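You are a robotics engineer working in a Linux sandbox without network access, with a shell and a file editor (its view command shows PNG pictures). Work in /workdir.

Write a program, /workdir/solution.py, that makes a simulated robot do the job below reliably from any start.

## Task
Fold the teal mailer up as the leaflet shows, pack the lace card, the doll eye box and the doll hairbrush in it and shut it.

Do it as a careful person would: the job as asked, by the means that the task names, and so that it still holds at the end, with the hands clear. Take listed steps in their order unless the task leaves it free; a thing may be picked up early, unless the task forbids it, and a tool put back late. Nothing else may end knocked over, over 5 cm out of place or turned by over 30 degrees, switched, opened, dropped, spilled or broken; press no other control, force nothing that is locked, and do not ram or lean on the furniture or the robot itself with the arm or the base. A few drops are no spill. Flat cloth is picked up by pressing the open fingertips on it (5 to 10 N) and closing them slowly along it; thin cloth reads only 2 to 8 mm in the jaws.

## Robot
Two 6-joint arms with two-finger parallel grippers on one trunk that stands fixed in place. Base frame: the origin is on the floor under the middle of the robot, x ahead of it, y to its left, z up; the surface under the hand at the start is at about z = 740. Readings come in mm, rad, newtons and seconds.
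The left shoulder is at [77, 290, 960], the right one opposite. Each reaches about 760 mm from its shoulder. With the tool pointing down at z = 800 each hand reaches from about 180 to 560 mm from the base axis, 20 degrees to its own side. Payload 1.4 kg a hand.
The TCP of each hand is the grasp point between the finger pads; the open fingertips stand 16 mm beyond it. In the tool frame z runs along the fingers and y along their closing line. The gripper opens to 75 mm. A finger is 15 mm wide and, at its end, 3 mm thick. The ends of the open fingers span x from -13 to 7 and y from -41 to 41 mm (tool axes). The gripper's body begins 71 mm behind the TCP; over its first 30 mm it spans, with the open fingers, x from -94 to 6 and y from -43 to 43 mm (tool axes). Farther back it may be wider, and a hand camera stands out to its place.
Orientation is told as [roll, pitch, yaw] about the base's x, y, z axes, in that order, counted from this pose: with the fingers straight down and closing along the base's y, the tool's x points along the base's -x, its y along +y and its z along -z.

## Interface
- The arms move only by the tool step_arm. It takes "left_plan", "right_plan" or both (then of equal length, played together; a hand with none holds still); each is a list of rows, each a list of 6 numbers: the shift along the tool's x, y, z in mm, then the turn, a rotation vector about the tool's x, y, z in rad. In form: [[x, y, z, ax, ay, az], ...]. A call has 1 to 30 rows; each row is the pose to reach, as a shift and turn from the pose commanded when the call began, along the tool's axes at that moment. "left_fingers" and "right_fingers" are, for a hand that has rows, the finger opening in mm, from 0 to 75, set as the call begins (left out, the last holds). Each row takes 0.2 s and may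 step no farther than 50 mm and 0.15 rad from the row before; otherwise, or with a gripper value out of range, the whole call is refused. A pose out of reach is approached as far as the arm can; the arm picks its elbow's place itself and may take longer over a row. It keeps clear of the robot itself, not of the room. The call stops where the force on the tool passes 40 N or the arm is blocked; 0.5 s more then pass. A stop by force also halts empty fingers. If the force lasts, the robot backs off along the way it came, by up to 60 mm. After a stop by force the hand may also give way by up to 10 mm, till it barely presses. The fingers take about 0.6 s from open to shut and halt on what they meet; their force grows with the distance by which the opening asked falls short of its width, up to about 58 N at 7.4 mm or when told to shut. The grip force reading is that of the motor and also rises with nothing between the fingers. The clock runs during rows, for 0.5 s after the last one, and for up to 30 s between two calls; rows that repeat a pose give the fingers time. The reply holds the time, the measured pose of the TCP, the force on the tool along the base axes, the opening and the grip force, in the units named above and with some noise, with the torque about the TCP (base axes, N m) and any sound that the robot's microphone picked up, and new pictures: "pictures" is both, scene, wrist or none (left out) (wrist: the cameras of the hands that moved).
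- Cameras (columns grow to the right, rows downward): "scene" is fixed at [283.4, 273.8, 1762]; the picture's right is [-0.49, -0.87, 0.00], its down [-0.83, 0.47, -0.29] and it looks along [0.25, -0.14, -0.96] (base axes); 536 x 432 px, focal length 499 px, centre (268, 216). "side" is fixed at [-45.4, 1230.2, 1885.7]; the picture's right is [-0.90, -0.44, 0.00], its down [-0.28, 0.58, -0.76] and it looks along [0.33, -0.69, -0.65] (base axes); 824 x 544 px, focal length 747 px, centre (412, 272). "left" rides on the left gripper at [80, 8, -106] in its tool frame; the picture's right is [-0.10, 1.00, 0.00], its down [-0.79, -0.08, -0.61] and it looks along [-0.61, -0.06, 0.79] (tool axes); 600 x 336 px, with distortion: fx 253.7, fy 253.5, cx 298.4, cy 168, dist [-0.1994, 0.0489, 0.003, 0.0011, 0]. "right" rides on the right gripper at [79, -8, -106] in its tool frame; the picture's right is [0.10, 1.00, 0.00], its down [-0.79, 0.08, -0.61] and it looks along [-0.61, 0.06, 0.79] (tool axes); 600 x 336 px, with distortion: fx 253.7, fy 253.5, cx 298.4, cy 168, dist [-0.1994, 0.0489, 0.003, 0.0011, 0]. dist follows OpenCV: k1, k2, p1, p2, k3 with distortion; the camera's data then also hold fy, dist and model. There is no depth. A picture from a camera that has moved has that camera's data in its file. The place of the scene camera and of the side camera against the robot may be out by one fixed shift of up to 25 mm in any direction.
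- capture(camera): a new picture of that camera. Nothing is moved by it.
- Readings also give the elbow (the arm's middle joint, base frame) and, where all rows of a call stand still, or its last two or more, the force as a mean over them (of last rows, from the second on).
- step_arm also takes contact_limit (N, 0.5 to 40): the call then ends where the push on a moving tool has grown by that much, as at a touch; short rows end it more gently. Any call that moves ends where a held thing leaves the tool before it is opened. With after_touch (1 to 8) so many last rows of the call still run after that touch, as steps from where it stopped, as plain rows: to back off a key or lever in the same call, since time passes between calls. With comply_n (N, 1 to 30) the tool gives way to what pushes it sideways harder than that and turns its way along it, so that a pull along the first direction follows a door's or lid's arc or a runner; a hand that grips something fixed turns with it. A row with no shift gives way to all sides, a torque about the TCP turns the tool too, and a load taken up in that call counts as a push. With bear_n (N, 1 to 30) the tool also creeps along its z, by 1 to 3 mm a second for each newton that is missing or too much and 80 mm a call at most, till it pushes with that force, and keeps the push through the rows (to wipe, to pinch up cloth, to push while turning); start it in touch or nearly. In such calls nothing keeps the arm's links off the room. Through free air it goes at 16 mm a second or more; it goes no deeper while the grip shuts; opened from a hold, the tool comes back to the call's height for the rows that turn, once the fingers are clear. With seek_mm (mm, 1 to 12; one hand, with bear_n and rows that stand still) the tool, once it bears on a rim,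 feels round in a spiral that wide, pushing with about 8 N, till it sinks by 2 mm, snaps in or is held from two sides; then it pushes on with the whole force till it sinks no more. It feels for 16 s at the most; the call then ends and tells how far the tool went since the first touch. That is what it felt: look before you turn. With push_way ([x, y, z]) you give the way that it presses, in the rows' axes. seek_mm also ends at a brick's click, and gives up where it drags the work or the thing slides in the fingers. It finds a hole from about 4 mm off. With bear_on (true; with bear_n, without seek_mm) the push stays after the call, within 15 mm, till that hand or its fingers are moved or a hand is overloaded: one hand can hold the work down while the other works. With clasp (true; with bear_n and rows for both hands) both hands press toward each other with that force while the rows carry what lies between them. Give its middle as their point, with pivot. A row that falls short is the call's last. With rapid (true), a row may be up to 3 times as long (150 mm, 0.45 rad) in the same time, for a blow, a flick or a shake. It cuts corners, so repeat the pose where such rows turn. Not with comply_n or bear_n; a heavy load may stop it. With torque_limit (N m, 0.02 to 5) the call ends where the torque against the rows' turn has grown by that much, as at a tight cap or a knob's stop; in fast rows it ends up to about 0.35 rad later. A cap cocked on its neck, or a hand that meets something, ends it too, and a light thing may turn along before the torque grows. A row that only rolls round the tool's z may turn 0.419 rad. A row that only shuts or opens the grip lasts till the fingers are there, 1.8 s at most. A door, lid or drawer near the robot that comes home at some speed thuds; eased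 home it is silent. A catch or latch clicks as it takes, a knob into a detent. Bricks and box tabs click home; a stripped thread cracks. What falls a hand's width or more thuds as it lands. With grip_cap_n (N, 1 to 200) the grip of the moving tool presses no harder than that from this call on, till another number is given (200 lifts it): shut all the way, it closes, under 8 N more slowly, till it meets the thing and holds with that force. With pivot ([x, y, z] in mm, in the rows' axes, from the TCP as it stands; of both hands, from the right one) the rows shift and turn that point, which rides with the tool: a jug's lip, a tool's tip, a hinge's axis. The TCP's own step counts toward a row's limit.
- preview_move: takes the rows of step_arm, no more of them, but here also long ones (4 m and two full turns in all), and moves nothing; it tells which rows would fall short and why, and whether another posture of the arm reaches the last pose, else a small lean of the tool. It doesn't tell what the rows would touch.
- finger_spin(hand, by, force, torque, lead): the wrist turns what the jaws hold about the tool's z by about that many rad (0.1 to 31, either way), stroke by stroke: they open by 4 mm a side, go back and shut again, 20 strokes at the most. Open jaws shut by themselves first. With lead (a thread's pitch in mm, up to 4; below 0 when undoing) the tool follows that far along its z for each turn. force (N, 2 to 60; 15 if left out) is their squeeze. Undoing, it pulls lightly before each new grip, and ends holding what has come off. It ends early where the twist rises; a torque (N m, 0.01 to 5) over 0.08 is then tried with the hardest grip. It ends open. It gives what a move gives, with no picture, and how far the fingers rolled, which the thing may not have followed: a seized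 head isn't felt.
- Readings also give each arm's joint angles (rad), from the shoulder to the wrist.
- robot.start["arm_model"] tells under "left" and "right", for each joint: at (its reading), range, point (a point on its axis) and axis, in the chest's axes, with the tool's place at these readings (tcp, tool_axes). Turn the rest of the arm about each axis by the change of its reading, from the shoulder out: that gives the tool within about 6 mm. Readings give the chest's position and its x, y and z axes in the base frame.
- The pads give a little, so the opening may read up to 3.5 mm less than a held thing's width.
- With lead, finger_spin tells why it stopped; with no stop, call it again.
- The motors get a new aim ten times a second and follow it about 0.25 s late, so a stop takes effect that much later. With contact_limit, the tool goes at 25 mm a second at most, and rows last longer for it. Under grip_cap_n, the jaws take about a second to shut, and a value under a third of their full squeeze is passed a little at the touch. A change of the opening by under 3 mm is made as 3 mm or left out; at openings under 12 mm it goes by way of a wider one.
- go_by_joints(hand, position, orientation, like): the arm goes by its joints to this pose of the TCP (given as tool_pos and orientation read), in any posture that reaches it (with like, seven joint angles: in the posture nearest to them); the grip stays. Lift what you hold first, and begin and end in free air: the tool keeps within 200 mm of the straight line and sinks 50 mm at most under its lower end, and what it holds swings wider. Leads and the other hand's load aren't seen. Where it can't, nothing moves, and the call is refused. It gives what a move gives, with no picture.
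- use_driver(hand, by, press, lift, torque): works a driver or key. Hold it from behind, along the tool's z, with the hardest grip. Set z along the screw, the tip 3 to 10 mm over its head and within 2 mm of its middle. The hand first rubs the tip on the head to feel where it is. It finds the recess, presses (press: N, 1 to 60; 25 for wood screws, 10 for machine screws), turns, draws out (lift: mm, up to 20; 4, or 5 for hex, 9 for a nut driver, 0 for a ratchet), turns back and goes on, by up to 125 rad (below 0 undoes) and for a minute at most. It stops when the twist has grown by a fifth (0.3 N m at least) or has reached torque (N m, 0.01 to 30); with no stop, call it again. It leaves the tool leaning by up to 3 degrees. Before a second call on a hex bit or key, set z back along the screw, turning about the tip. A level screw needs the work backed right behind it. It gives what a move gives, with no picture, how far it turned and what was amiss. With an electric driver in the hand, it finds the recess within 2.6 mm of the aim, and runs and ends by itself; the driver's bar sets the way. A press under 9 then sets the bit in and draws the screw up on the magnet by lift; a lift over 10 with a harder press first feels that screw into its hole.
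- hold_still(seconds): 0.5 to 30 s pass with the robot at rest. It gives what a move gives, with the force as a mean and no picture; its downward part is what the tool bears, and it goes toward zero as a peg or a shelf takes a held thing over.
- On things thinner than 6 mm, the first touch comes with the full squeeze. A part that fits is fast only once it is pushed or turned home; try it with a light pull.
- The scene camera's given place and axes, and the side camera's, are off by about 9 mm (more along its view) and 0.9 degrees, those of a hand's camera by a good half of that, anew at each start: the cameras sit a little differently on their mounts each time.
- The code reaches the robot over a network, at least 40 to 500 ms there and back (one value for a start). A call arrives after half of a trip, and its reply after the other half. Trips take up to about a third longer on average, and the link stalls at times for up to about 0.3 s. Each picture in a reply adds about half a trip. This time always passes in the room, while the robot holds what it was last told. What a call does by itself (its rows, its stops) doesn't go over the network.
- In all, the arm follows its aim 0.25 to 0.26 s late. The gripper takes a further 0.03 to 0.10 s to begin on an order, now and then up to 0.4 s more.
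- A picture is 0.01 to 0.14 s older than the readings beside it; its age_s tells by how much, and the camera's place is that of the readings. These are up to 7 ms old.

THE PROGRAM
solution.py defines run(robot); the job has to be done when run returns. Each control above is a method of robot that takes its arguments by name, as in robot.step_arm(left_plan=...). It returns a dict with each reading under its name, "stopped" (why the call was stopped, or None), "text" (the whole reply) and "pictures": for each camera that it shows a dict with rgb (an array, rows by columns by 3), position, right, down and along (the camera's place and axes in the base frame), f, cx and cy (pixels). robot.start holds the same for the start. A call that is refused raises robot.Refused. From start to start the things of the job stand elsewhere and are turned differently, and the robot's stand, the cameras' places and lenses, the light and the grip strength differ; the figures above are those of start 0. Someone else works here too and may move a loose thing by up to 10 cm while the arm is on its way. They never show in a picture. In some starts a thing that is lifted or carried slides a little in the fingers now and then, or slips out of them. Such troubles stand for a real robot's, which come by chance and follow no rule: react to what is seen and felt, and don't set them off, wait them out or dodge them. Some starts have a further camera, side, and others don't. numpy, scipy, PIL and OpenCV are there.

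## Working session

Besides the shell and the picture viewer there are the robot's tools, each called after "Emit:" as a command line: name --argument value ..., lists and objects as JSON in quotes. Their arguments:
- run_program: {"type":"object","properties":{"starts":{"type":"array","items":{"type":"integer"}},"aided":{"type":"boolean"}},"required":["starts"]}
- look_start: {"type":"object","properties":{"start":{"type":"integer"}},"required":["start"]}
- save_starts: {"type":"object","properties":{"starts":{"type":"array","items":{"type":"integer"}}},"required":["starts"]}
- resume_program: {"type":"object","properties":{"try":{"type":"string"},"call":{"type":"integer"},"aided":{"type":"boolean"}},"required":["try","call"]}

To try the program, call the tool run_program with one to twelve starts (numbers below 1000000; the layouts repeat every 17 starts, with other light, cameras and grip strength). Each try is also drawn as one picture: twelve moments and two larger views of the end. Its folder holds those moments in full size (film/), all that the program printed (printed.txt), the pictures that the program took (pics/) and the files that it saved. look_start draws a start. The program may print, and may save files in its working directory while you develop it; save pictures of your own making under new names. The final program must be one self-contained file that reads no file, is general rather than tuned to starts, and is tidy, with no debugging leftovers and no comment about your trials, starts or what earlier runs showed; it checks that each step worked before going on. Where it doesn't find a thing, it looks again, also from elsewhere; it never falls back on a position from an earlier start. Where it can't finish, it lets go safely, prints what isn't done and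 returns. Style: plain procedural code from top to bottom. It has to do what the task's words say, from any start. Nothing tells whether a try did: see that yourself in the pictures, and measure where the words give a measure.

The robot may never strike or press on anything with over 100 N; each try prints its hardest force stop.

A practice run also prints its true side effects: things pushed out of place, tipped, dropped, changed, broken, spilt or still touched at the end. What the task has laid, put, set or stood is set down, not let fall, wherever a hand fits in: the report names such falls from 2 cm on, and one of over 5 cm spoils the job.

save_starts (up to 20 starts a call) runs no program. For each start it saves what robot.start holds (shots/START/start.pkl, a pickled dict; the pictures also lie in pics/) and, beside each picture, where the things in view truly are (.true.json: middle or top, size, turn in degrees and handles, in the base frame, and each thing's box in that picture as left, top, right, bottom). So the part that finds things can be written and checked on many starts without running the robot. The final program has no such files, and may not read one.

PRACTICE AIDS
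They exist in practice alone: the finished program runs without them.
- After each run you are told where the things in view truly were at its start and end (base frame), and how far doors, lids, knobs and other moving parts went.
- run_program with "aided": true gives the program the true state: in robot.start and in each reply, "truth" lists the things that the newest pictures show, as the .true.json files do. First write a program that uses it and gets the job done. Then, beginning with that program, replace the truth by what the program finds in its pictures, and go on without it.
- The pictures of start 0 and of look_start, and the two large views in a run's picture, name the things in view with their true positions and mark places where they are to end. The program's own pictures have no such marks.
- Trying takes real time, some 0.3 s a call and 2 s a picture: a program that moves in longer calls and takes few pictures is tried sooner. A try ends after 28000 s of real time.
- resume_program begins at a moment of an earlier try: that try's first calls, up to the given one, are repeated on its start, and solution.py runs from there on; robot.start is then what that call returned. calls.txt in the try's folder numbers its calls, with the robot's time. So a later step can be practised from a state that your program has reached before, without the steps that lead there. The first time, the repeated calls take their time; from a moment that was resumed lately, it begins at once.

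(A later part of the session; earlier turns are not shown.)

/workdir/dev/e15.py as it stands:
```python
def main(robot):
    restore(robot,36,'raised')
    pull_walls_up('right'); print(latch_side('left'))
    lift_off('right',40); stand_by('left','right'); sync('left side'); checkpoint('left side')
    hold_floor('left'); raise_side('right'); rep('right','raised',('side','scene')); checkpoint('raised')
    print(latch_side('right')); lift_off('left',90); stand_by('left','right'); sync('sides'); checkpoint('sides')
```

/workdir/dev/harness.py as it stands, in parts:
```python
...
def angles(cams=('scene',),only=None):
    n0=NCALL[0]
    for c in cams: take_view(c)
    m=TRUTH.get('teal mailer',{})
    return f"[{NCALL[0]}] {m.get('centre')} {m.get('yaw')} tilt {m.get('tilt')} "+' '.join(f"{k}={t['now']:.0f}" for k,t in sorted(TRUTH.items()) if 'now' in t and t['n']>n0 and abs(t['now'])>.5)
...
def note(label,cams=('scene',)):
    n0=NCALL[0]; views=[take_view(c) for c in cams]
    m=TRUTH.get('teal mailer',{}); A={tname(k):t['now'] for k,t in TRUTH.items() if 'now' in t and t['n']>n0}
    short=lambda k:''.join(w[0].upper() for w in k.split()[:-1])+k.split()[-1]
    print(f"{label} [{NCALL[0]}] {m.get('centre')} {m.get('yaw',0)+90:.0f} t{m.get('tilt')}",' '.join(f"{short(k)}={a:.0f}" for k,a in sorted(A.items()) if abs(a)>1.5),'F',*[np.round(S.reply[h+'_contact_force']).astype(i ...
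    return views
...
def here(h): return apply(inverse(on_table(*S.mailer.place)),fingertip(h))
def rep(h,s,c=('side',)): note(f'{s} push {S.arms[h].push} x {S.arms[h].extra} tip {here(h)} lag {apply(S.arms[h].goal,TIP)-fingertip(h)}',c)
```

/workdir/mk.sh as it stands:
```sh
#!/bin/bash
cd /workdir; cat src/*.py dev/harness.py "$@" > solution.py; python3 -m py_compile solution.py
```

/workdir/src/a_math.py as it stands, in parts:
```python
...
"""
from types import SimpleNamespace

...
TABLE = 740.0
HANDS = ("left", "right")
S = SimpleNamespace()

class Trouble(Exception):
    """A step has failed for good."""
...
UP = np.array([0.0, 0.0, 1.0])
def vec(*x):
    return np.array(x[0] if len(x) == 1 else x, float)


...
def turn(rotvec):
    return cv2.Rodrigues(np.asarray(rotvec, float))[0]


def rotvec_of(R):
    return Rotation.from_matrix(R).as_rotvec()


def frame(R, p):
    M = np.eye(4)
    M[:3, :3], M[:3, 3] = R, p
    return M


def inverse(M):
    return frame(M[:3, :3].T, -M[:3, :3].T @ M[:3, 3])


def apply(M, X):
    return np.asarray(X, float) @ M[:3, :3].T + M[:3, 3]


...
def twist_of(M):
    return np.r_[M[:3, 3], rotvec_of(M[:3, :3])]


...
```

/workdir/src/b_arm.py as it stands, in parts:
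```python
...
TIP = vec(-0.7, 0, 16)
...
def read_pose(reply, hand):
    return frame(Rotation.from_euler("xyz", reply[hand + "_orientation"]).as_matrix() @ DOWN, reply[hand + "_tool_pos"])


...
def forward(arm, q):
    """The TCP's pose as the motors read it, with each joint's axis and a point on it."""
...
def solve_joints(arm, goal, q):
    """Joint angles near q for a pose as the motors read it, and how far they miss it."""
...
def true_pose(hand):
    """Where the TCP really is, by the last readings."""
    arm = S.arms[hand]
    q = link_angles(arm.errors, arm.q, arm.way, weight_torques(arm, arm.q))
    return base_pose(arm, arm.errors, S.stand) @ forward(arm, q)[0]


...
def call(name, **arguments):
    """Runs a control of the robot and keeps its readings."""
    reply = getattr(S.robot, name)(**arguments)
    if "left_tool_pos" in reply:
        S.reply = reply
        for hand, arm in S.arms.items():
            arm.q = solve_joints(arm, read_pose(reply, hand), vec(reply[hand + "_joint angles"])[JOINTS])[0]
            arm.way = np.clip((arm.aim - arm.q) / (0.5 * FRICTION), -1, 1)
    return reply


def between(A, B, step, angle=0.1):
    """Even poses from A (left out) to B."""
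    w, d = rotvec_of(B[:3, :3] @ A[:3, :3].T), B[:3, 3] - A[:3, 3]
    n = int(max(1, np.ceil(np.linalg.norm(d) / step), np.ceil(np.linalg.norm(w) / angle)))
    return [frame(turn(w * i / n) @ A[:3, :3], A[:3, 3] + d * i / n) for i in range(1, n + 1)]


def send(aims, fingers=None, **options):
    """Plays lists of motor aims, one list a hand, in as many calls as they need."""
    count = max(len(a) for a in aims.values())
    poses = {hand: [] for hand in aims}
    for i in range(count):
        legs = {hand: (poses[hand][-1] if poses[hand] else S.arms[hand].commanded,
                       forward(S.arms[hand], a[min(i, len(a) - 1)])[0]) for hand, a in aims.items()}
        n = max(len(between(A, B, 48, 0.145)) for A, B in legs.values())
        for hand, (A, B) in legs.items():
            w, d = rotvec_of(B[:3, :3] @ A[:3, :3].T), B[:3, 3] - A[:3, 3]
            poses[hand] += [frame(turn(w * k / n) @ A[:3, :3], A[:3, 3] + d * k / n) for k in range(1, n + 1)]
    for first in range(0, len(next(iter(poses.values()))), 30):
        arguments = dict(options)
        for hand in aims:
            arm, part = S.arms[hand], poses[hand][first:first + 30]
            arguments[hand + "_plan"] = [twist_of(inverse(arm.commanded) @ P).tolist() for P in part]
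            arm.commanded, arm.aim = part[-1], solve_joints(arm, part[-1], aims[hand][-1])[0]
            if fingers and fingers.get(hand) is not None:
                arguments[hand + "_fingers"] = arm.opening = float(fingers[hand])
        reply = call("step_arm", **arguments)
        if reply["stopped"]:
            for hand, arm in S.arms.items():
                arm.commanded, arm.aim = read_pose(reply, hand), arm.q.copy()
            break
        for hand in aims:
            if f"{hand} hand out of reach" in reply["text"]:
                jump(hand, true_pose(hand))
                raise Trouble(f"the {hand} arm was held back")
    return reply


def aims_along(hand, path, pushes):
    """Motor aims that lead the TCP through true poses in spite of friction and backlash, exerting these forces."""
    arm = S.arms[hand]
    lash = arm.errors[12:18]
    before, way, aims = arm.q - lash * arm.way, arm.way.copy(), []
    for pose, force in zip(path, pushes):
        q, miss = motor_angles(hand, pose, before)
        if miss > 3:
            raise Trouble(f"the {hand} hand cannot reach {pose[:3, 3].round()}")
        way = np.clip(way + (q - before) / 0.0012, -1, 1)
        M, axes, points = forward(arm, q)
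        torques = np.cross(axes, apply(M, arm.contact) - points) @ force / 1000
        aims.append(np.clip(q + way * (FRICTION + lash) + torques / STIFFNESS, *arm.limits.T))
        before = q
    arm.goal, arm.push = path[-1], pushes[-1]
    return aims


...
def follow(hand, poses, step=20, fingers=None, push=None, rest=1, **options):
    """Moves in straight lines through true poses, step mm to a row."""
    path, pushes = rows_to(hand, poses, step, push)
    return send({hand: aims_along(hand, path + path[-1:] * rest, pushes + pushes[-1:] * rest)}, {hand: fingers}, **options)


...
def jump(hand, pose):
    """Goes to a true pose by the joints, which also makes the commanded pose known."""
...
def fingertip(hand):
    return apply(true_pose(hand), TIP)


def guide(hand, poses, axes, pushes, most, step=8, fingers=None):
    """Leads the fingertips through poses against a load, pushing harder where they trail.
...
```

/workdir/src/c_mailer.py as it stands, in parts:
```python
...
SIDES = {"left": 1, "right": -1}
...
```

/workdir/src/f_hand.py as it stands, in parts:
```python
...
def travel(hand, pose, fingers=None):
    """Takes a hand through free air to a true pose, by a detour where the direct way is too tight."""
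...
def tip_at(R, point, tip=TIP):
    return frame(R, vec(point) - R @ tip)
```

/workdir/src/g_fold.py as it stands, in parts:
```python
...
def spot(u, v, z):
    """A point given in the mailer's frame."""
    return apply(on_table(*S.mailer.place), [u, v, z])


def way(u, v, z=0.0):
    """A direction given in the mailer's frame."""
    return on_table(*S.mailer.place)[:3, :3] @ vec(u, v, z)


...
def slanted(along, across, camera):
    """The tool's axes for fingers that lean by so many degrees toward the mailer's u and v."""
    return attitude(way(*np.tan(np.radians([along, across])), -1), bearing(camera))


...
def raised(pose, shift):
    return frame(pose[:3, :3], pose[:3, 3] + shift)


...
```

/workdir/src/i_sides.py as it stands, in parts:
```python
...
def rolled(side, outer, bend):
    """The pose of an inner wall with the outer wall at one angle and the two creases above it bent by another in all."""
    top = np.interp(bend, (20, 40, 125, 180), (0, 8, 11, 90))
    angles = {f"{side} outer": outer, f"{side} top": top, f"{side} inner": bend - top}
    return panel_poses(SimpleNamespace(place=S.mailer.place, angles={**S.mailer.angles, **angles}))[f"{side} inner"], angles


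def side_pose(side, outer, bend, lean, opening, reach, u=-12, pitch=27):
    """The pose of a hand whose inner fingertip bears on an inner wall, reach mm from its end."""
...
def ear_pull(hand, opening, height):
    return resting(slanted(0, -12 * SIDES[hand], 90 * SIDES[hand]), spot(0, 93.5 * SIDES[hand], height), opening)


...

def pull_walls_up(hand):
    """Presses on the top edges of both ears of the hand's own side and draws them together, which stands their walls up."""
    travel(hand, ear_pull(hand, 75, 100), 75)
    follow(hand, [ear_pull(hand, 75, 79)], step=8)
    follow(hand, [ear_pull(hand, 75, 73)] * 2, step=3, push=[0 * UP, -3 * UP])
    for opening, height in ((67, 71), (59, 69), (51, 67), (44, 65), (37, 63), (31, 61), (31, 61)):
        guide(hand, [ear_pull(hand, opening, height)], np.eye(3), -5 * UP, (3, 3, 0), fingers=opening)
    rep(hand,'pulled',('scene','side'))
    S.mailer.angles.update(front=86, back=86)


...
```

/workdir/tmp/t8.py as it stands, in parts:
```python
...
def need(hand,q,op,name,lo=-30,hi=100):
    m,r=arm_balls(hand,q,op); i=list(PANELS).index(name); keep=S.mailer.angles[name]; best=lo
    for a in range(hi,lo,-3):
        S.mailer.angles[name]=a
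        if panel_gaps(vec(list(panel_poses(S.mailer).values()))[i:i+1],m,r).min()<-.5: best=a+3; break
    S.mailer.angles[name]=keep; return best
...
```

```bash
cd /workdir && cat runs/039_start5/printed.txt | cut -c1-280; echo; cat runs/038_start5/printed.txt | cut -c1-280; echo; cat runs/037_start5/printed.txt | cut -c1-280; ls runs/042_start5/pics | tr '\n' ' '
```

```text
resumed; off by [np.float64(0.1), np.float64(0.2)]
STOPPED 440 stopped in row 15 (left hand): the held thing left the tool; the commanded pose is now the measured one
shut w11.8 g3.8 push [-0. -0. -2.] x [ 1.1  0.8 -0.5] tip [16.5 93.7 21.2] lag [-2.5  0.3 -2.2] [441] [379.0, 89.0, 742.0] 1 t0 back=85 LBear=90 LFear=90 Linner=122 Louter=90 Ltop=55 RBear=72 RFear=73 F [0 1 0] [ 0 -1  3]
CHECKPOINT shut call 442 t 701.4
8 w11.5 g1.8 push [-0. -0. -8.] x [ 1.1  0.8 -0.5] tip [15.3 94.3 16.3] lag [0.9 0.4 4.4] [444] [379.0, 89.0, 741.0] 1 t0 back=85 LBear=90 LFear=90 Linner=121 Louter=90 Ltop=56 RBear=72 RFear=73 F [-1  0  5] [0 0 1]
14 w11.4 g1.7 push [ -0.  -0. -14.] x [ 1.1  0.8 -0.5] tip [12.6 94.9 13.1] lag [ 2.7 -0.5  3.2] [446] [378.0, 89.0, 742.0] 1 t0 back=85 LBear=90 LFear=90 Linner=120 Louter=90 Ltop=57 RBear=72 RFear=73 F [ 0 -2  8] [0 1 1]
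18 w11.4 g0.3 push [ -0.  -0. -18.] x [ 1.1  0.8 -0.5] tip [11.6 96.1 10.7] lag [ 1.1 -1.2  2.4] [448] [378.0, 89.0, 741.0] 1 t0 back=85 LBear=90 LFear=90 Linner=109 Louter=90 Ltop=69 RBear=72 RFear=73 F [-3  1 19] [0 0 1]
22 w11.0 g0.1 push [ -0.  -0. -22.] x [ 1.1  0.8 -0.5] tip [10.1 97.2 10.1] lag [ 1.4 -1.   0.6] [450] [378.0, 89.0, 742.0] 1 t0 back=85 LBear=90 LFear=90 Linner=109 Louter=90 Ltop=70 RBear=72 RFear=73 F [ 2 -3 19] [ 1 -1  1]
25 w11.0 g0.0 push [ -0.  -0. -25.] x [ 1.1  0.8 -0.5] tip [ 9.8 97.5  9.3] lag [ 0.3 -0.3  0.8] [452] [378.0, 89.0, 742.0] 1 t0 back=85 LBear=90 LFear=90 Linner=109 Louter=90 Ltop=70 RBear=72 RFear=73 F [ 2 -3 26] [0 0 0]
28 w10.9 g0.0 push [ -0.  -0. -28.] x [ 1.1  0.8 -0.5] tip [ 6.5 98.8  5.6] lag [ 3.3 -1.3  3.7] [454] [378.0, 89.0, 742.0] 1 t0 back=85 LBear=90 LFear=90 Linner=109 Louter=90 Ltop=70 RBear=72 RFear=73 F [ 1 -3 27] [-1  1  1]
CHECKPOINT pressed call 455 t 710.9
squeezed w8.6 g36.3 push [ -0.  -0. -28.] x [ 1.1  0.8 -0.5] tip [ 9.  98.6  9.3] lag [ 0.8 -1.1  0. ] [457] [378.0, 90.0, 741.0] 1 t0 back=85 LBear=90 LFear=90 Linner=109 Louter=90 Ltop=71 RBear=72 RFear=73 F [ 2 -2 23] [0 0 0]
real 21 cpu 1

resumed; off by [np.float64(0.1), np.float64(0.2)]
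over w43.4 g0.7 push [ 1.   0.5 -1.8] x [ 1.   0.5 -0.9] tip [ 7.  80.7 25.9] lag [-1.   0.3 -0.9] [440] [378.0, 89.0, 741.0] 1 t0 back=85 front=85 LBear=90 LFear=90 Linner=139 Louter=90 Ltop=9 RBear=75 RFear=76 F [ 0 -2  4] [ 2 -1 12]
shut w19.4 g8.9 push [-0. -0. -2.] x [ 1.   0.5 -0.9] tip [ 7.5 90.6 20.3] lag [-1.5  3.4 -1.3] [442] [378.0, 89.0, 741.0] 1 t0 front=85 LBear=90 LFear=90 Linner=128 Louter=90 Ltop=41 RBear=74 RFear=75 F [ 0 -1  5] [ 1  0 11]
CHECKPOINT shut call 443 t 700.1
8 w9.1 g8.7 push [-0. -0. -8.] x [ 1.   0.5 -0.9] tip [ 7.1 95.8 18.4] lag [ 1.1 -1.2  1.3] [445] [378.0, 89.0, 741.0] 1 t0 front=85 LBear=90 LFear=90 Linner=121 Louter=90 Ltop=58 RBear=73 RFear=74 F [-1  1  6] [ 2 -1 11]
14 w9.0 g8.4 push [ -0.  -0. -14.] x [ 1.   0.5 -0.9] tip [ 7.2 95.9 17.7] lag [-0.1 -0.1  0.7] [447] [378.0, 89.0, 741.0] 1 t0 front=85 LBear=90 LFear=90 Linner=119 Louter=90 Ltop=60 RBear=73 RFear=74 F [ 2 -3  8] [ 2 -1 11]
20 w9.0 g8.3 push [ -0.  -0. -20.] x [ 1.   0.5 -0.9] tip [ 6.2 96.3 14.2] lag [ 1.  -0.4  3.5] [449] [378.0, 89.0, 741.0] 1 t0 front=85 LBear=90 LFear=90 Linner=119 Louter=90 Ltop=61 RBear=73 RFear=74 F [ 1  0 16] [ 3 -1 11]
25 w9.0 g8.3 push [ -0.  -0. -25.] x [ 1.   0.5 -0.9] tip [ 3.5 97.8 12.6] lag [ 2.7 -1.4  1.6] [451] [378.0, 89.0, 741.0] 1 t0 front=85 LBear=90 LFear=90 Linner=118 Louter=90 Ltop=62 RBear=73 RFear=74 F [ 4 -4 23] [ 1  0 12]
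  REACH 452 left h n: row 1 (row 1: the arm would meet the robot's body; short by 8.0 mm and 0.017 rad)
real 18 cpu 1
Traceback (most recent call last):
  File "solution.py", line 1224, in run
    try: main(robot)
         ~~~~^^^^^^^
  File "solution.py", line 1252, in main
    bear(h,-f*UP); R(f)
    ~~~~^^^^^^^^^
  File "solution.py", line 986, in bear
    follow(hand, [tip_at(S.arms[hand].goal[:3, :3], fingertip(hand))], step=8, push=force)
    ~~~~~~^^^^^^^^^^^^^^^^^^^^^^^^^^^^^^^^^^^^^^^^^^^^^^^^^^^^^^^^^^^^^^^^^^^^^^^^^^^^^^^^
  File "solution.py", line 270, in follow
    return send({hand: aims_along(hand, path + path[-1:] * rest, pushes + pushes[-1:] * rest)}, {hand: fingers}, **options)
  File "solution.py", line 232, in send
    raise Trouble(f"the {hand} arm was held back")
<run_path>.Trouble: the left arm was held back

resumed; off by [np.float64(0.1), np.float64(0.2)]
140 w43.4 g0.8 push [ 1.   0.4 -1.1] x [ 1.2  0.6 -0.6] tip [ 7.  78.7 34.8] lag [ 3.3 -0.8  1.9] [438] [378.0, 89.0, 741.0] 1 t0 back=85 front=85 LBear=90 LFear=90 Linner=135 Louter=89 Ltop=8 RBear=75 RFear=76 F [-1  0  4] [ 2  0 10]
over w43.4 g1.2 push [ 1.4  0.7 -1.4] x [ 1.5  0.9 -0.5] tip [13.  83.9 26.2] lag [ 1.   2.1 -0.2] [441] [379.0, 89.0, 741.0] 1 t0 back=85 LBear=90 LFear=90 Linner=139 Louter=90 Ltop=11 RBear=74 RFear=75 F [-1 -2  3] [ 2 -1 11]
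28 w29.3 g6.2 push [ 1.4  0.7 -1.4] x [ 1.5  0.9 -0.5] tip [14.  86.6 25.9] lag [ 0.  -0.6  0.1] [443] [379.0, 90.0, 741.0] 0 t0 back=85 LBear=90 LFear=90 Linner=134 Louter=90 Ltop=24 RBear=74 RFear=74 F [-4  1  4] [ 1 -1 11]
STOPPED 444 stopped in row 1 (left hand): the held thing left the tool; the commanded pose is now the measured one
over w28.2 g1.7 push [ 1.6  1.2 -1.7] x [ 1.3  1.  -0.7] tip [17.  94.5 24.5] lag [-3.  -1.6 -1.5] [446] [381.0, 97.0, 741.0] 1 t0 back=86 LBear=90 LFear=90 Linner=133 Louter=90 Ltop=27 RBear=72 RFear=70 F [-1 -2  4] [ 0 -1  1]
shut w21.8 g4.6 push [ 1.6  1.2 -1.7] x [ 1.3  1.  -0.7] tip [17.2 97.7 24.5] lag [-3.1 -4.8 -1.5] [448] [381.0, 97.0, 741.0] 1 t0 back=86 LBear=90 LFear=90 Linner=130 Louter=90 Ltop=38 RBear=72 RFear=70 F [0 0 2] [ 0 -1  0]
CHECKPOINT shut call 449 t 704.3
6 w11.5 g7.4 push [-0. -0. -6.] x [ 1.3  1.  -0.7] tip [ 10.4 100.1  22.6] lag [ 3.8 -5.5  1.7] [451] [378.0, 95.0, 741.0] 2 t0 back=86 LBear=90 LFear=90 Linner=123 Louter=90 Ltop=54 RBear=72 RFear=72 F [3 0 1] [0 0 1]
12 w9.1 g8.0 push [ -0.  -0. -12.] x [ 1.3  1.  -0.7] tip [  8.4 101.3  19.1] lag [ 5.7 -6.7  3.4] [453] [378.0, 95.0, 741.0] 2 t0 back=86 LBear=90 LFear=90 Linner=120 Louter=90 Ltop=60 RBear=72 RFear=73 F [-3  3 16] [ 1 -1  1]
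  REACH 454 left h n: row 1 (row 1: the arm would meet the robot's body; short by 3.0 mm and 0.0 rad)
real 17 cpu 1
Traceback (most recent call last):
  File "solution.py", line 1224, in run
    try: main(robot)
         ~~~~^^^^^^^
  File "solution.py", line 1254, in main
    follow(h,[at(94.5,fingertip(h)[2]-TABLE)],push=-f*UP); R(f)
    ~~~~~~^^^^^^^^^^^^^^^^^^^^^^^^^^^^^^^^^^^^^^^^^^^^^^^
  File "solution.py", line 270, in follow
    return send({hand: aims_along(hand, path + path[-1:] * rest, pushes + pushes[-1:] * rest)}, {hand: fingers}, **options)
  File "solution.py", line 232, in send
    raise Trouble(f"the {hand} arm was held back")
<run_path>.Trouble: the left arm was held back
485_scene.json 485_scene.png 486_side.json 486_side.png 492_side.json 492_side.png 493_scene.json 493_scene.png 496_side.json 496_side.png 497_scene.json 497_scene.png 499_side.json 499_side.png 500_scene.json 500_scene.png 502_side.json 502_side.png 503_scene.json 503_scene.png 505_side.json 505_side.png 506_scene.json 506_scene.png 508_side.json 508_side.png 509_scene.json 509_scene.png 516_scene.json 516_scene.png 517_left.json 517_left.png 518_right.json 518_right.png 548_side.json 548_side.png 549_scene.json 549_scene.png 556_side.json 556_side.png 557_scene.json 557_scene.png 560_side.json 560_side.png 561_scene.json 561_scene.png 563_side.json 563_side.png 564_scene.json 564_scene.png 566_side.json 566_side.png 567_scene.json 567_scene.png 569_side.json 569_side.png 570_scene.json 570_scene.png 572_side.json 572_side.png 573_scene.json 573_scene.png 580_scene.json 580_scene.png 581_left.json 581_left.png 582_right.json 582_right.png 
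```

```bash
cd /workdir && python3 - <<'EOF'
import re
p='src/b_arm.py'; s=open(p).read()
a=s.index('def send('); b=s.index('def aims_along')
new='''def send(aims, fingers=None, **options):
    """Plays lists of motor aims, one list a hand, in as many calls as they need.

    Card that comes free between the fingers ends a call; unless a thing is being carried, the rest is then played on.
    """
    rows = {hand: [] for hand in aims}
    for i in range(max(len(a) for a in aims.values())):
        legs = {hand: (rows[hand][-1] if i else (S.arms[hand].commanded, None), a[min(i, len(a) - 1)]) for hand, a in aims.items()}
        legs = {hand: (last[0], forward(S.arms[hand], aim)[0], aim) for hand, (last, aim) in legs.items()}
        n = max(len(between(A, B, 48, 0.145)) for A, B, _ in legs.values())
        for hand, (A, B, aim) in legs.items():
            w, d = rotvec_of(B[:3, :3] @ A[:3, :3].T), B[:3, 3] - A[:3, 3]
            rows[hand] += [(frame(turn(w * k / n) @ A[:3, :3], A[:3, 3] + d * k / n), aim) for k in range(1, n + 1)]
    for first in range(0, len(next(iter(rows.values()))), 30):
        arguments = dict(options)
        for hand in aims:
            arm, part = S.arms[hand], rows[hand][first:first + 30]
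            arguments[hand + "_plan"] = [twist_of(inverse(arm.commanded) @ pose).tolist() for pose, _ in part]
            arm.commanded, arm.aim = part[-1][0], solve_joints(arm, *part[-1])[0]
            if fingers and fingers.get(hand) is not None:
                arguments[hand + "_fingers"] = arm.opening = float(fingers[hand])
        reply = call("step_arm", **arguments)
        if reply["stopped"]:
            done = first + int((re.findall(r"row (\\d+)", reply["stopped"]) or [1])[0]) - 1
            rest = {hand: [aim for _, aim in rows[hand][done:]] if hand in aims else [arm.aim] for hand, arm in S.arms.items()}
            for hand, arm in S.arms.items():
                arm.commanded, arm.aim = read_pose(reply, hand), arm.q.copy()
            if "left the tool" in reply["stopped"] and not S.carrying:
                return {**send(rest, fingers, **options), "before": reply}
            break
        for hand in aims:
            if f"{hand} hand out of reach" in reply["text"]:
                jump(hand, true_pose(hand))
                raise Trouble(f"the {hand} arm was held back")
    return reply


'''
s=s[:a]+new.replace('''{**send(rest, fingers, **options), "before": reply}''','send(rest, fingers, **options)')+s[b:]
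s=s.replace('''        S.reply = reply
''','''        S.reply = reply
        S.clicks += reply["text"].count("click")
''')
open(p,'w').write(s)
p='src/a_math.py'; s=open(p).read()
s=s.replace('from types import','import re\nfrom types import').replace('S = SimpleNamespace()','S = SimpleNamespace(clicks=0, carrying=False)')
open(p,'w').write(s)
p='src/i_sides.py'; s=open(p).read()
a=s.index('def pull_walls_up')
s=s[:a]+'''def pull_walls_up(hand, force=10):
    """Presses on the top edges of both ears of the hand's own side and draws them together, which stands their walls up."""
    travel(hand, ear_pull(hand, 75, 100), 75)
    follow(hand, [ear_pull(hand, 75, 79)], step=8)
    follow(hand, [ear_pull(hand, 75, 73)] * 2, step=3, push=[0 * UP, -3 * UP])
    for opening, height, share in ((67, 71, 0.5), (59, 69, 0.6), (51, 67, 0.7), (44, 65, 0.8), (37, 63, 0.9), (31, 61, 1), (31, 61, 1)):
        guide(hand, [ear_pull(hand, opening, height)], np.eye(3), -share * force * UP, (3, 3, 0), fingers=opening)
        rep(hand,'pulled %d'%opening,('scene','side'))
    S.mailer.angles.update(front=86, back=86)


PALM = vec(8, 0, -68)


def astride(side, v, z):
    return tip_at(slanted(33, 0, 180), spot(14, v * SIDES[side], z))


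def latch_side(side):
    """Closes the fingers on a side's two walls and presses its top down with the palm. Tells whether the tabs clicked."""
    arm, S.clicks = S.arms[side], 0
    for step in ((90, 120, 3, 57, 12, -4, 29), (90, 130, 2, 51, 12, 4, 31), (90, 140, 1, 45, 12, 12, 33)):
        guide(side, [side_pose(side, *step)], rolled(side, *step[:2])[0][:3, :3], (0, 0, 1.5), (2, 3, 4), fingers=step[3])
    guide(side, [astride(side, 79, 30), astride(side, 81, 25)], np.eye(3), -UP, (2, 2, 3))
    rep(side,'astride',('side','scene'))
    follow(side, [astride(side, 94, 20)], step=3, fingers=9.8, rest=10, push=-2 * UP, grip_cap_n=25)
    arm.contact = PALM
    for force in (10, 16, 20, 23, 26):
        follow(side, [astride(side, 94.5, max(fingertip(side)[2] - TABLE, 11))], push=-force * UP, rest=2)
        rep(side,f'{force} w{S.reply[side+"_grip_width"]} g{S.reply[side+"_grip_force"]}',('side','scene'))
        if S.clicks >= 2:
            break
    follow(side, [astride(side, 94.5, 14)], grip_cap_n=200)
    arm.contact = TIP
    follow(side, [astride(side, 94.5, 16)], fingers=26)
    follow(side, [astride(side, 94.5, 16), raised(astride(side, 94.5, 92), way(-36, 0))], step=12)
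    S.mailer.angles.update(rolled(side, 90, 180)[1])
    return S.clicks >= 2
'''
open(p,'w').write(s)
p='dev/harness.py'; s=open(p).read()
s=s.replace('''f"{short(k)}={a:.0f}" for k,a in sorted(A.items()) if abs(a)>1.5)''','''f"{short(k)}={a:.{int(k in('front','back'))}f}" for k,a in sorted(A.items()) if abs(a)>1.5)''')
s=s.replace("def rep(h,s,c=('side',)): note(f'{s} push {S.arms[h].push} x {S.arms[h].extra} tip {here(h)} lag {apply(S.arms[h].goal,TIP)-fingertip(h)}',c)",
"I=lambda x:' '.join(f'{v:.0f}' for v in x)\ndef rep(h,s,c=('side',)): note(f'{s} push {I(S.arms[h].push)}|tip {I(here(h))}|lag {I(apply(S.arms[h].goal,TIP)-fingertip(h))}',c)")
open(p,'w').write(s)
EOF
./mk.sh dev/e15.py
```

```text
(no output)
```

Emit:
resume_program --try "036_start5" --call 419 --aided true

```text
start 5: the program ran to its end; ended at 814 s after 116 calls; force stops 0; side effects: none; picture: runs/043_start5/film.png
truly, at the start (base frame, mm): teal mailer middle [386.0, 19.0, 741.0], turned -92.0 degrees; lace card middle [515.0, -240.0, 748.0], turned 31.0 degrees; teal mailer inside top [390.0, 19.0, 743.0], turned -92.0 degrees; doll eye box middle [673.0, -175.0, 748.0], turned -64.0 degrees; doll hairbrush middle [595.0, -211.0, 748.0], turned -94.0 degrees; teal mailer front wall middle [288.0, 23.0, 741.0], turned to 0.0 degrees (shut 90.0, open 0.0); teal mailer left front ear middle [293.0, 145.0, 741.0], turned to -0.0 degrees (shut 90.0, open 0.0); teal mailer right front ear middle [285.0, -100.0, 741.0], turned to -0.0 degrees (shut 90.0, open 0.0); teal mailer left outer wall middle [391.0, 154.0, 741.0], turned to 0.0 degrees (shut 90.0, open 0.0); teal mailer right outer wall middle [381.0, -116.0, 741.0], turned to -0.0 degrees (shut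 90.0, open 0.0); teal mailer left wall top middle [392.0, 194.0, 741.0], turned to 0.0 degrees (shut 90.0, open 0.0); pinned hair strip middle [335.0, -358.0, 756.0], turned 180.0 degrees; teal mailer back wall middle [484.0, 15.0, 741.0], turned to -0.0 degrees (shut 90.0, open 0.0); pinned hair strip middle [335.0, -646.0, 756.0], turned 0.0 degrees; teal mailer right wall top middle [379.0, -156.0, 741.0], turned to 0.0 degrees (shut 90.0, open 0.0); teal mailer left inner wall middle [393.0, 233.0, 741.0], turned to 0.0 degrees (shut 90.0, open 0.0)
truly, at the end (base frame, mm): teal mailer middle [378.0, 92.0, 741.0], turned -89.0 degrees; lace card middle [515.0, -240.0, 748.0], turned 31.0 degrees; teal mailer inside top [382.0, 92.0, 743.0], turned -89.0 degrees; doll eye box middle [673.0, -175.0, 748.0], turned -64.0 degrees; doll hairbrush middle [595.0, -211.0, 748.0], turned -94.0 degrees; teal mailer left lid wing middle [435.0, 206.0, 875.0], turned to 20.6 degrees (shut 90.0, open 0.0); teal mailer right lid wing middle [449.0, -21.0, 874.0], turned to 0.0 degrees (shut 90.0, open 0.0); teal mailer left wall top middle [376.0, 187.0, 815.0], turned to 81.6 degrees (shut 90.0, open 0.0); teal mailer left outer wall middle [376.0, 190.0, 778.0], turned to 89.7 degrees (shut 90.0, open 0.0); teal mailer left inner wall middle [376.0, 183.0, 780.0], turned to 97.8 degrees (shut 90.0, open 0.0); teal mailer right front ear middle [342.0, -16.0, 777.0], turned to 63.8 degrees (shut 90.0, open 0.0); teal mailer left front ear middle [341.0, 186.0, 777.0], turned to 89.5 degrees (shut 90.0, open 0.0); teal mailer left back ear middle [411.0, 188.0, 778.0], turned to 89.5 degrees (shut 90.0, open 0.0); teal mailer right back ear middle [417.0, -13.0, 778.0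], turned to 66.8 degrees (shut 90.0, open 0.0); teal mailer right inner wall middle [382.0, -119.0, 762.0], turned to 19.8 degrees (shut 90.0, open 0.0); teal mailer tuck flap middle [453.0, 93.0, 967.0], turned to -0.1 degrees (shut 90.0, open 0.0)
truly, parts that move: teal mailer front wall turns from 90 (shut) to 0 (open) degrees: 0 at the start, 0 to 88.5 on the way, 88.3 at the end; teal mailer left front ear turns from 90 (shut) to 0 (open) degrees: -0 at the start, -0 to 92.2 on the way, 89.5 at the end; teal mailer right front ear turns from 90 (shut) to 0 (open) degrees: -0 at the start, -0 to 85.5 on the way, 63.8 at the end; teal mailer left outer wall turns from 90 (shut) to 0 (open) degrees: 0 at the start, 0 to 90.9 on the way, 89.7 at the end; teal mailer right outer wall turns from 90 (shut) to 0 (open) degrees: -0 at the start, -0 to 25.4 on the way, 4.8 at the end; teal mailer left wall top turns from 90 (shut) to 0 (open) degrees: 0 at the start, 0 to 83.3 on the way, 81.6 at the end; teal mailer back wall turns from 90 (shut) to 0 (open) degrees: -0 at the start, -0 to 87.5 on the way, 87.5 at the end; teal mailer right wall top turns from 90 (shut) to 0 (open) degrees: 0 at the start, -1.6 to 14.1 on the way, -1.4 at the end
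] 1 t0 back=83.9 LBear=90 LFear=90 Linner=120 Louter=90 Ltop=58 RBear=79 RFear=79 F [1 0 3] [ 2 -2 15]
16 w10.2 g1.8 push -0 -0 -16|tip 7 97 15|lag 8 -3 6 [458] [377.0, 91.0, 741.0] 2 t0 back=83.9 LBear=90 LFear=90 Linner=120 Louter=90 Ltop=59 RBear=79 RFear=79 F [ 2 -2  7] [ 0 -1 14]
STOPPED 459 stopped in row 3 (left hand): the held thing left the tool; the commanded pose is now the measured one
  SOUND 459 heard: click, click
20 w9.9 g0.1 push -0 -0 -20|tip 7 98 11|lag 7 -4 4 [462] [377.0, 91.0, 741.0] 2 t0 back=86.0 LBear=90 LFear=90 Linner=98 Louter=90 Ltop=83 RBear=77 RFear=77 F [-4  1 25] [ 2 -2 12]
True
left side [471] [377.0, 92.0, 741.0] 1 t0 LBear=90 LFear=90 Linner=97 Louter=90 Ltop=82 Lwing=20 RBear=75 RFear=74 F [-3 -1  0] [3 2 1]
   fit [373.6  95.4] 1.1 319 [0.5 0.5]
CHECKPOINT left side call 472 t 728.7
raised push -0 -0 1|tip -9 -68 66|lag -2 -5 -3 [501] [378.0, 92.0, 741.0] 1 t0 back=86.9 front=87.8 LBear=90 LFear=90 Linner=98 Louter=90 Ltop=82 RBear=76 RFear=76 Router=5 F [-1  1 17] [-2 -4  1]
CHECKPOINT raised call 502 t 773.5
astride push 0 1 -2|tip 11 -74 23|lag 3 -7 2 [509] [378.0, 92.0, 741.0] 1 t0 back=86.9 front=88.2 LBear=90 LFear=90 Linner=98 Louter=90 Ltop=82 RBear=72 RFear=58 Router=5 Rtop=-2 F [-1  1 17] [2 3 0]
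10 w9.4 g0.0 push -0 -0 -10|tip 8 -95 5|lag 6 0 7 [513] [378.0, 92.0, 741.0] 1 t0 back=86.9 front=88.2 LBear=90 LFear=90 Linner=98 Louter=90 Ltop=82 RBear=65 RFear=41 Router=3 F [-1  1 16] [-5 -3 10]
16 w9.4 g0.0 push -0 -0 -16|tip 8 -95 5|lag 6 1 6 [516] [378.0, 92.0, 741.0] 1 t0 back=86.9 front=88.2 LBear=90 LFear=90 Linner=98 Louter=90 Ltop=82 RBear=65 RFear=39 Router=3 F [-1  0 17] [ 0  1 13]
20 w9.4 g0.0 push -0 -0 -20|tip 7 -96 4|lag 7 1 7 [519] [378.0, 92.0, 741.0] 1 t0 back=86.9 front=88.2 LBear=90 LFear=90 Linner=98 Louter=90 Ltop=82 RBear=65 RFear=40 Router=3 F [ 0  1 17] [-3 -3 14]
23 w9.4 g0.1 push -0 -0 -23|tip 7 -96 4|lag 7 1 7 [522] [378.0, 92.0, 741.0] 1 t0 back=86.9 front=88.2 LBear=90 LFear=90 Linner=98 Louter=90 Ltop=82 RBear=65 RFear=40 Router=3 F [ 0  0 16] [-2 -2 17]
26 w9.4 g0.1 push -0 -0 -26|tip 7 -96 3|lag 7 1 8 [525] [378.0, 92.0, 741.0] 1 t0 back=86.9 front=88.2 LBear=90 LFear=90 Linner=98 Louter=90 Ltop=82 RBear=65 RFear=39 Router=3 F [ 0  2 16] [-4  0 21]
False
sides [534] [378.0, 92.0, 741.0] 1 t0 LBear=90 LFear=90 Linner=98 Louter=90 Ltop=82 Lwing=21 RBear=67 RFear=64 Rinner=20 F [ 0 -1  1] [1 2 0]
   fit [374.1  95.6] 1.2 317 [0.5 0.5]
CHECKPOINT sides call 535 t 814.4
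real 102 cpu 3
```

```bash
cd /workdir && head -14 runs/043_start5/printed.txt | cut -c1-250; cat dev/show.py dev/cr.py; ls runs/043_start5/pics | grep png | tr '\n' ' '
```

```text
resumed; off by [np.float64(0.0), np.float64(0.1)]
pulled 67 push 0 0 -5|tip -2 -94 73|lag 2 1 -0 [425] [378.0, 89.0, 741.0] 1 t0 front=75.1 LBear=92 LFear=92 Linner=104 Louter=91 Ltop=11 RBear=85 RFear=85 F [-1  1  3] [-3 -2  6]
pulled 59 push 0 0 -6|tip -1 -94 71|lag 1 1 -1 [428] [378.0, 89.0, 741.0] 1 t0 front=76.4 LBear=91 LFear=91 Linner=105 Louter=91 Ltop=10 RBear=85 RFear=84 F [-1  1  2] [-4 -3  7]
pulled 51 push 0 0 -7|tip -2 -94 70|lag 2 1 -1 [431] [378.0, 89.0, 741.0] 1 t0 front=77.4 LBear=91 LFear=91 Linner=105 Louter=90 Ltop=10 RBear=84 RFear=84 F [-1  1  3] [ 3  3 11]
pulled 44 push 0 0 -8|tip -1 -96 68|lag 1 3 -1 [434] [378.0, 89.0, 741.0] 1 t0 front=80.5 LBear=90 LFear=91 Linner=105 Louter=90 Ltop=10 RBear=82 RFear=82 F [-1  0  2] [ 1  1 14]
pulled 37 push 1 0 -9|tip -1 -97 65|lag 1 4 -1 [437] [378.0, 89.0, 741.0] 1 t0 front=82.6 LBear=90 LFear=90 Linner=105 Louter=90 Ltop=10 RBear=81 RFear=80 F [0 1 3] [ 0  1 14]
pulled 31 push 1 1 -10|tip -1 -99 63|lag 1 5 -1 [440] [378.0, 89.0, 741.0] 1 t0 front=84.5 LBear=90 LFear=90 Linner=105 Louter=90 Ltop=10 RBear=80 RFear=80 F [0 1 3] [ 0 -1 13]
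pulled 31 push 1 1 -10|tip -1 -98 63|lag 1 4 -1 [443] [378.0, 89.0, 741.0] 1 t0 front=84.6 LBear=90 LFear=90 Linner=105 Louter=90 Ltop=10 RBear=80 RFear=80 F [1 1 3] [-2 -3 14]
astride push 1 1 -1|tip 16 80 26|lag -2 1 -1 [450] [378.0, 89.0, 741.0] 1 t0 back=83.6 front=84.6 LBear=90 LFear=90 Linner=137 Louter=90 Ltop=10 RBear=80 RFear=79 F [-1 -2  3] [-1 -3 14]
STOPPED 451 stopped in row 15 (left hand): the held thing left the tool; the commanded pose is now the measured one
10 w10.4 g2.4 push -0 -0 -10|tip 16 96 20|lag -2 -1 0 [455] [378.0, 90.0, 741.0] 1 t0 back=83.9 LBear=90 LFear=90 Linner=120 Louter=90 Ltop=58 RBear=79 RFear=79 F [1 0 3] [ 2 -2 15]
16 w10.2 g1.8 push -0 -0 -16|tip 7 97 15|lag 8 -3 6 [458] [377.0, 91.0, 741.0] 2 t0 back=83.9 LBear=90 LFear=90 Linner=120 Louter=90 Ltop=59 RBear=79 RFear=79 F [ 2 -2  7] [ 0 -1 14]
STOPPED 459 stopped in row 3 (left hand): the held thing left the tool; the commanded pose is now the measured one
  SOUND 459 heard: click, click
import sys; sys.path.insert(0,'/workdir/dev')
from util import *
if __name__=='__main__':
    # show.py run cols scale crop(x0,y0,x1,y1|-) n | lo-hi[:cam] ...
    V=load(sys.argv[1])['views']; cols=int(sys.argv[2]); sc=float(sys.argv[3]); crop=sys.argv[4]; ims=[]
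    for a in sys.argv[5:]:
        r=a.split(':'); lo,hi=map(int,(r[0].split('-')*2)[:2])
        for v in V:
            if lo<=v.n<=hi and (len(r)<2 or v.name in r[1]):
                im=v.picture['rgb']
                if v.name in('left','right'): im=im[::-1,::-1]
                if crop!='-': x0,y0,x1,y1=map(int,crop.split(',')); im=im[y0:y1,x0:x1]
                im=cv2.resize(im,None,fx=sc,fy=sc,interpolation=cv2.INTER_CUBIC if sc>1 else cv2.INTER_AREA); im=(255*(im/255)**.8).astype(np.uint8)
                cv2.putText(im,f'{v.n} {v.name}',(3,14),0,.5,(255,255,0),1); ims.append(im)
    wr('a',grid(ims,cols))
import sys; sys.path.insert(0,'/workdir/dev')
from util import *
crops(sys.argv[1],[int(x) for x in sys.argv[2:]])
480_scene.png 481_side.png 483_scene.png 484_side.png 486_scene.png 487_side.png 489_scene.png 490_side.png 492_scene.png 493_side.png 495_scene.png 496_side.png 498_scene.png 499_side.png 505_side.png 506_scene.png 510_side.png 511_scene.png 513_side.png 514_scene.png 517_side.png 518_scene.png 525_scene.png 526_left.png 527_right.png 557_side.png 558_scene.png 565_side.png 566_scene.png 569_side.png 570_scene.png 572_side.png 573_scene.png 575_side.png 576_scene.png 578_side.png 579_scene.png 581_side.png 582_scene.png 589_scene.png 590_left.png 591_right.png 
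```

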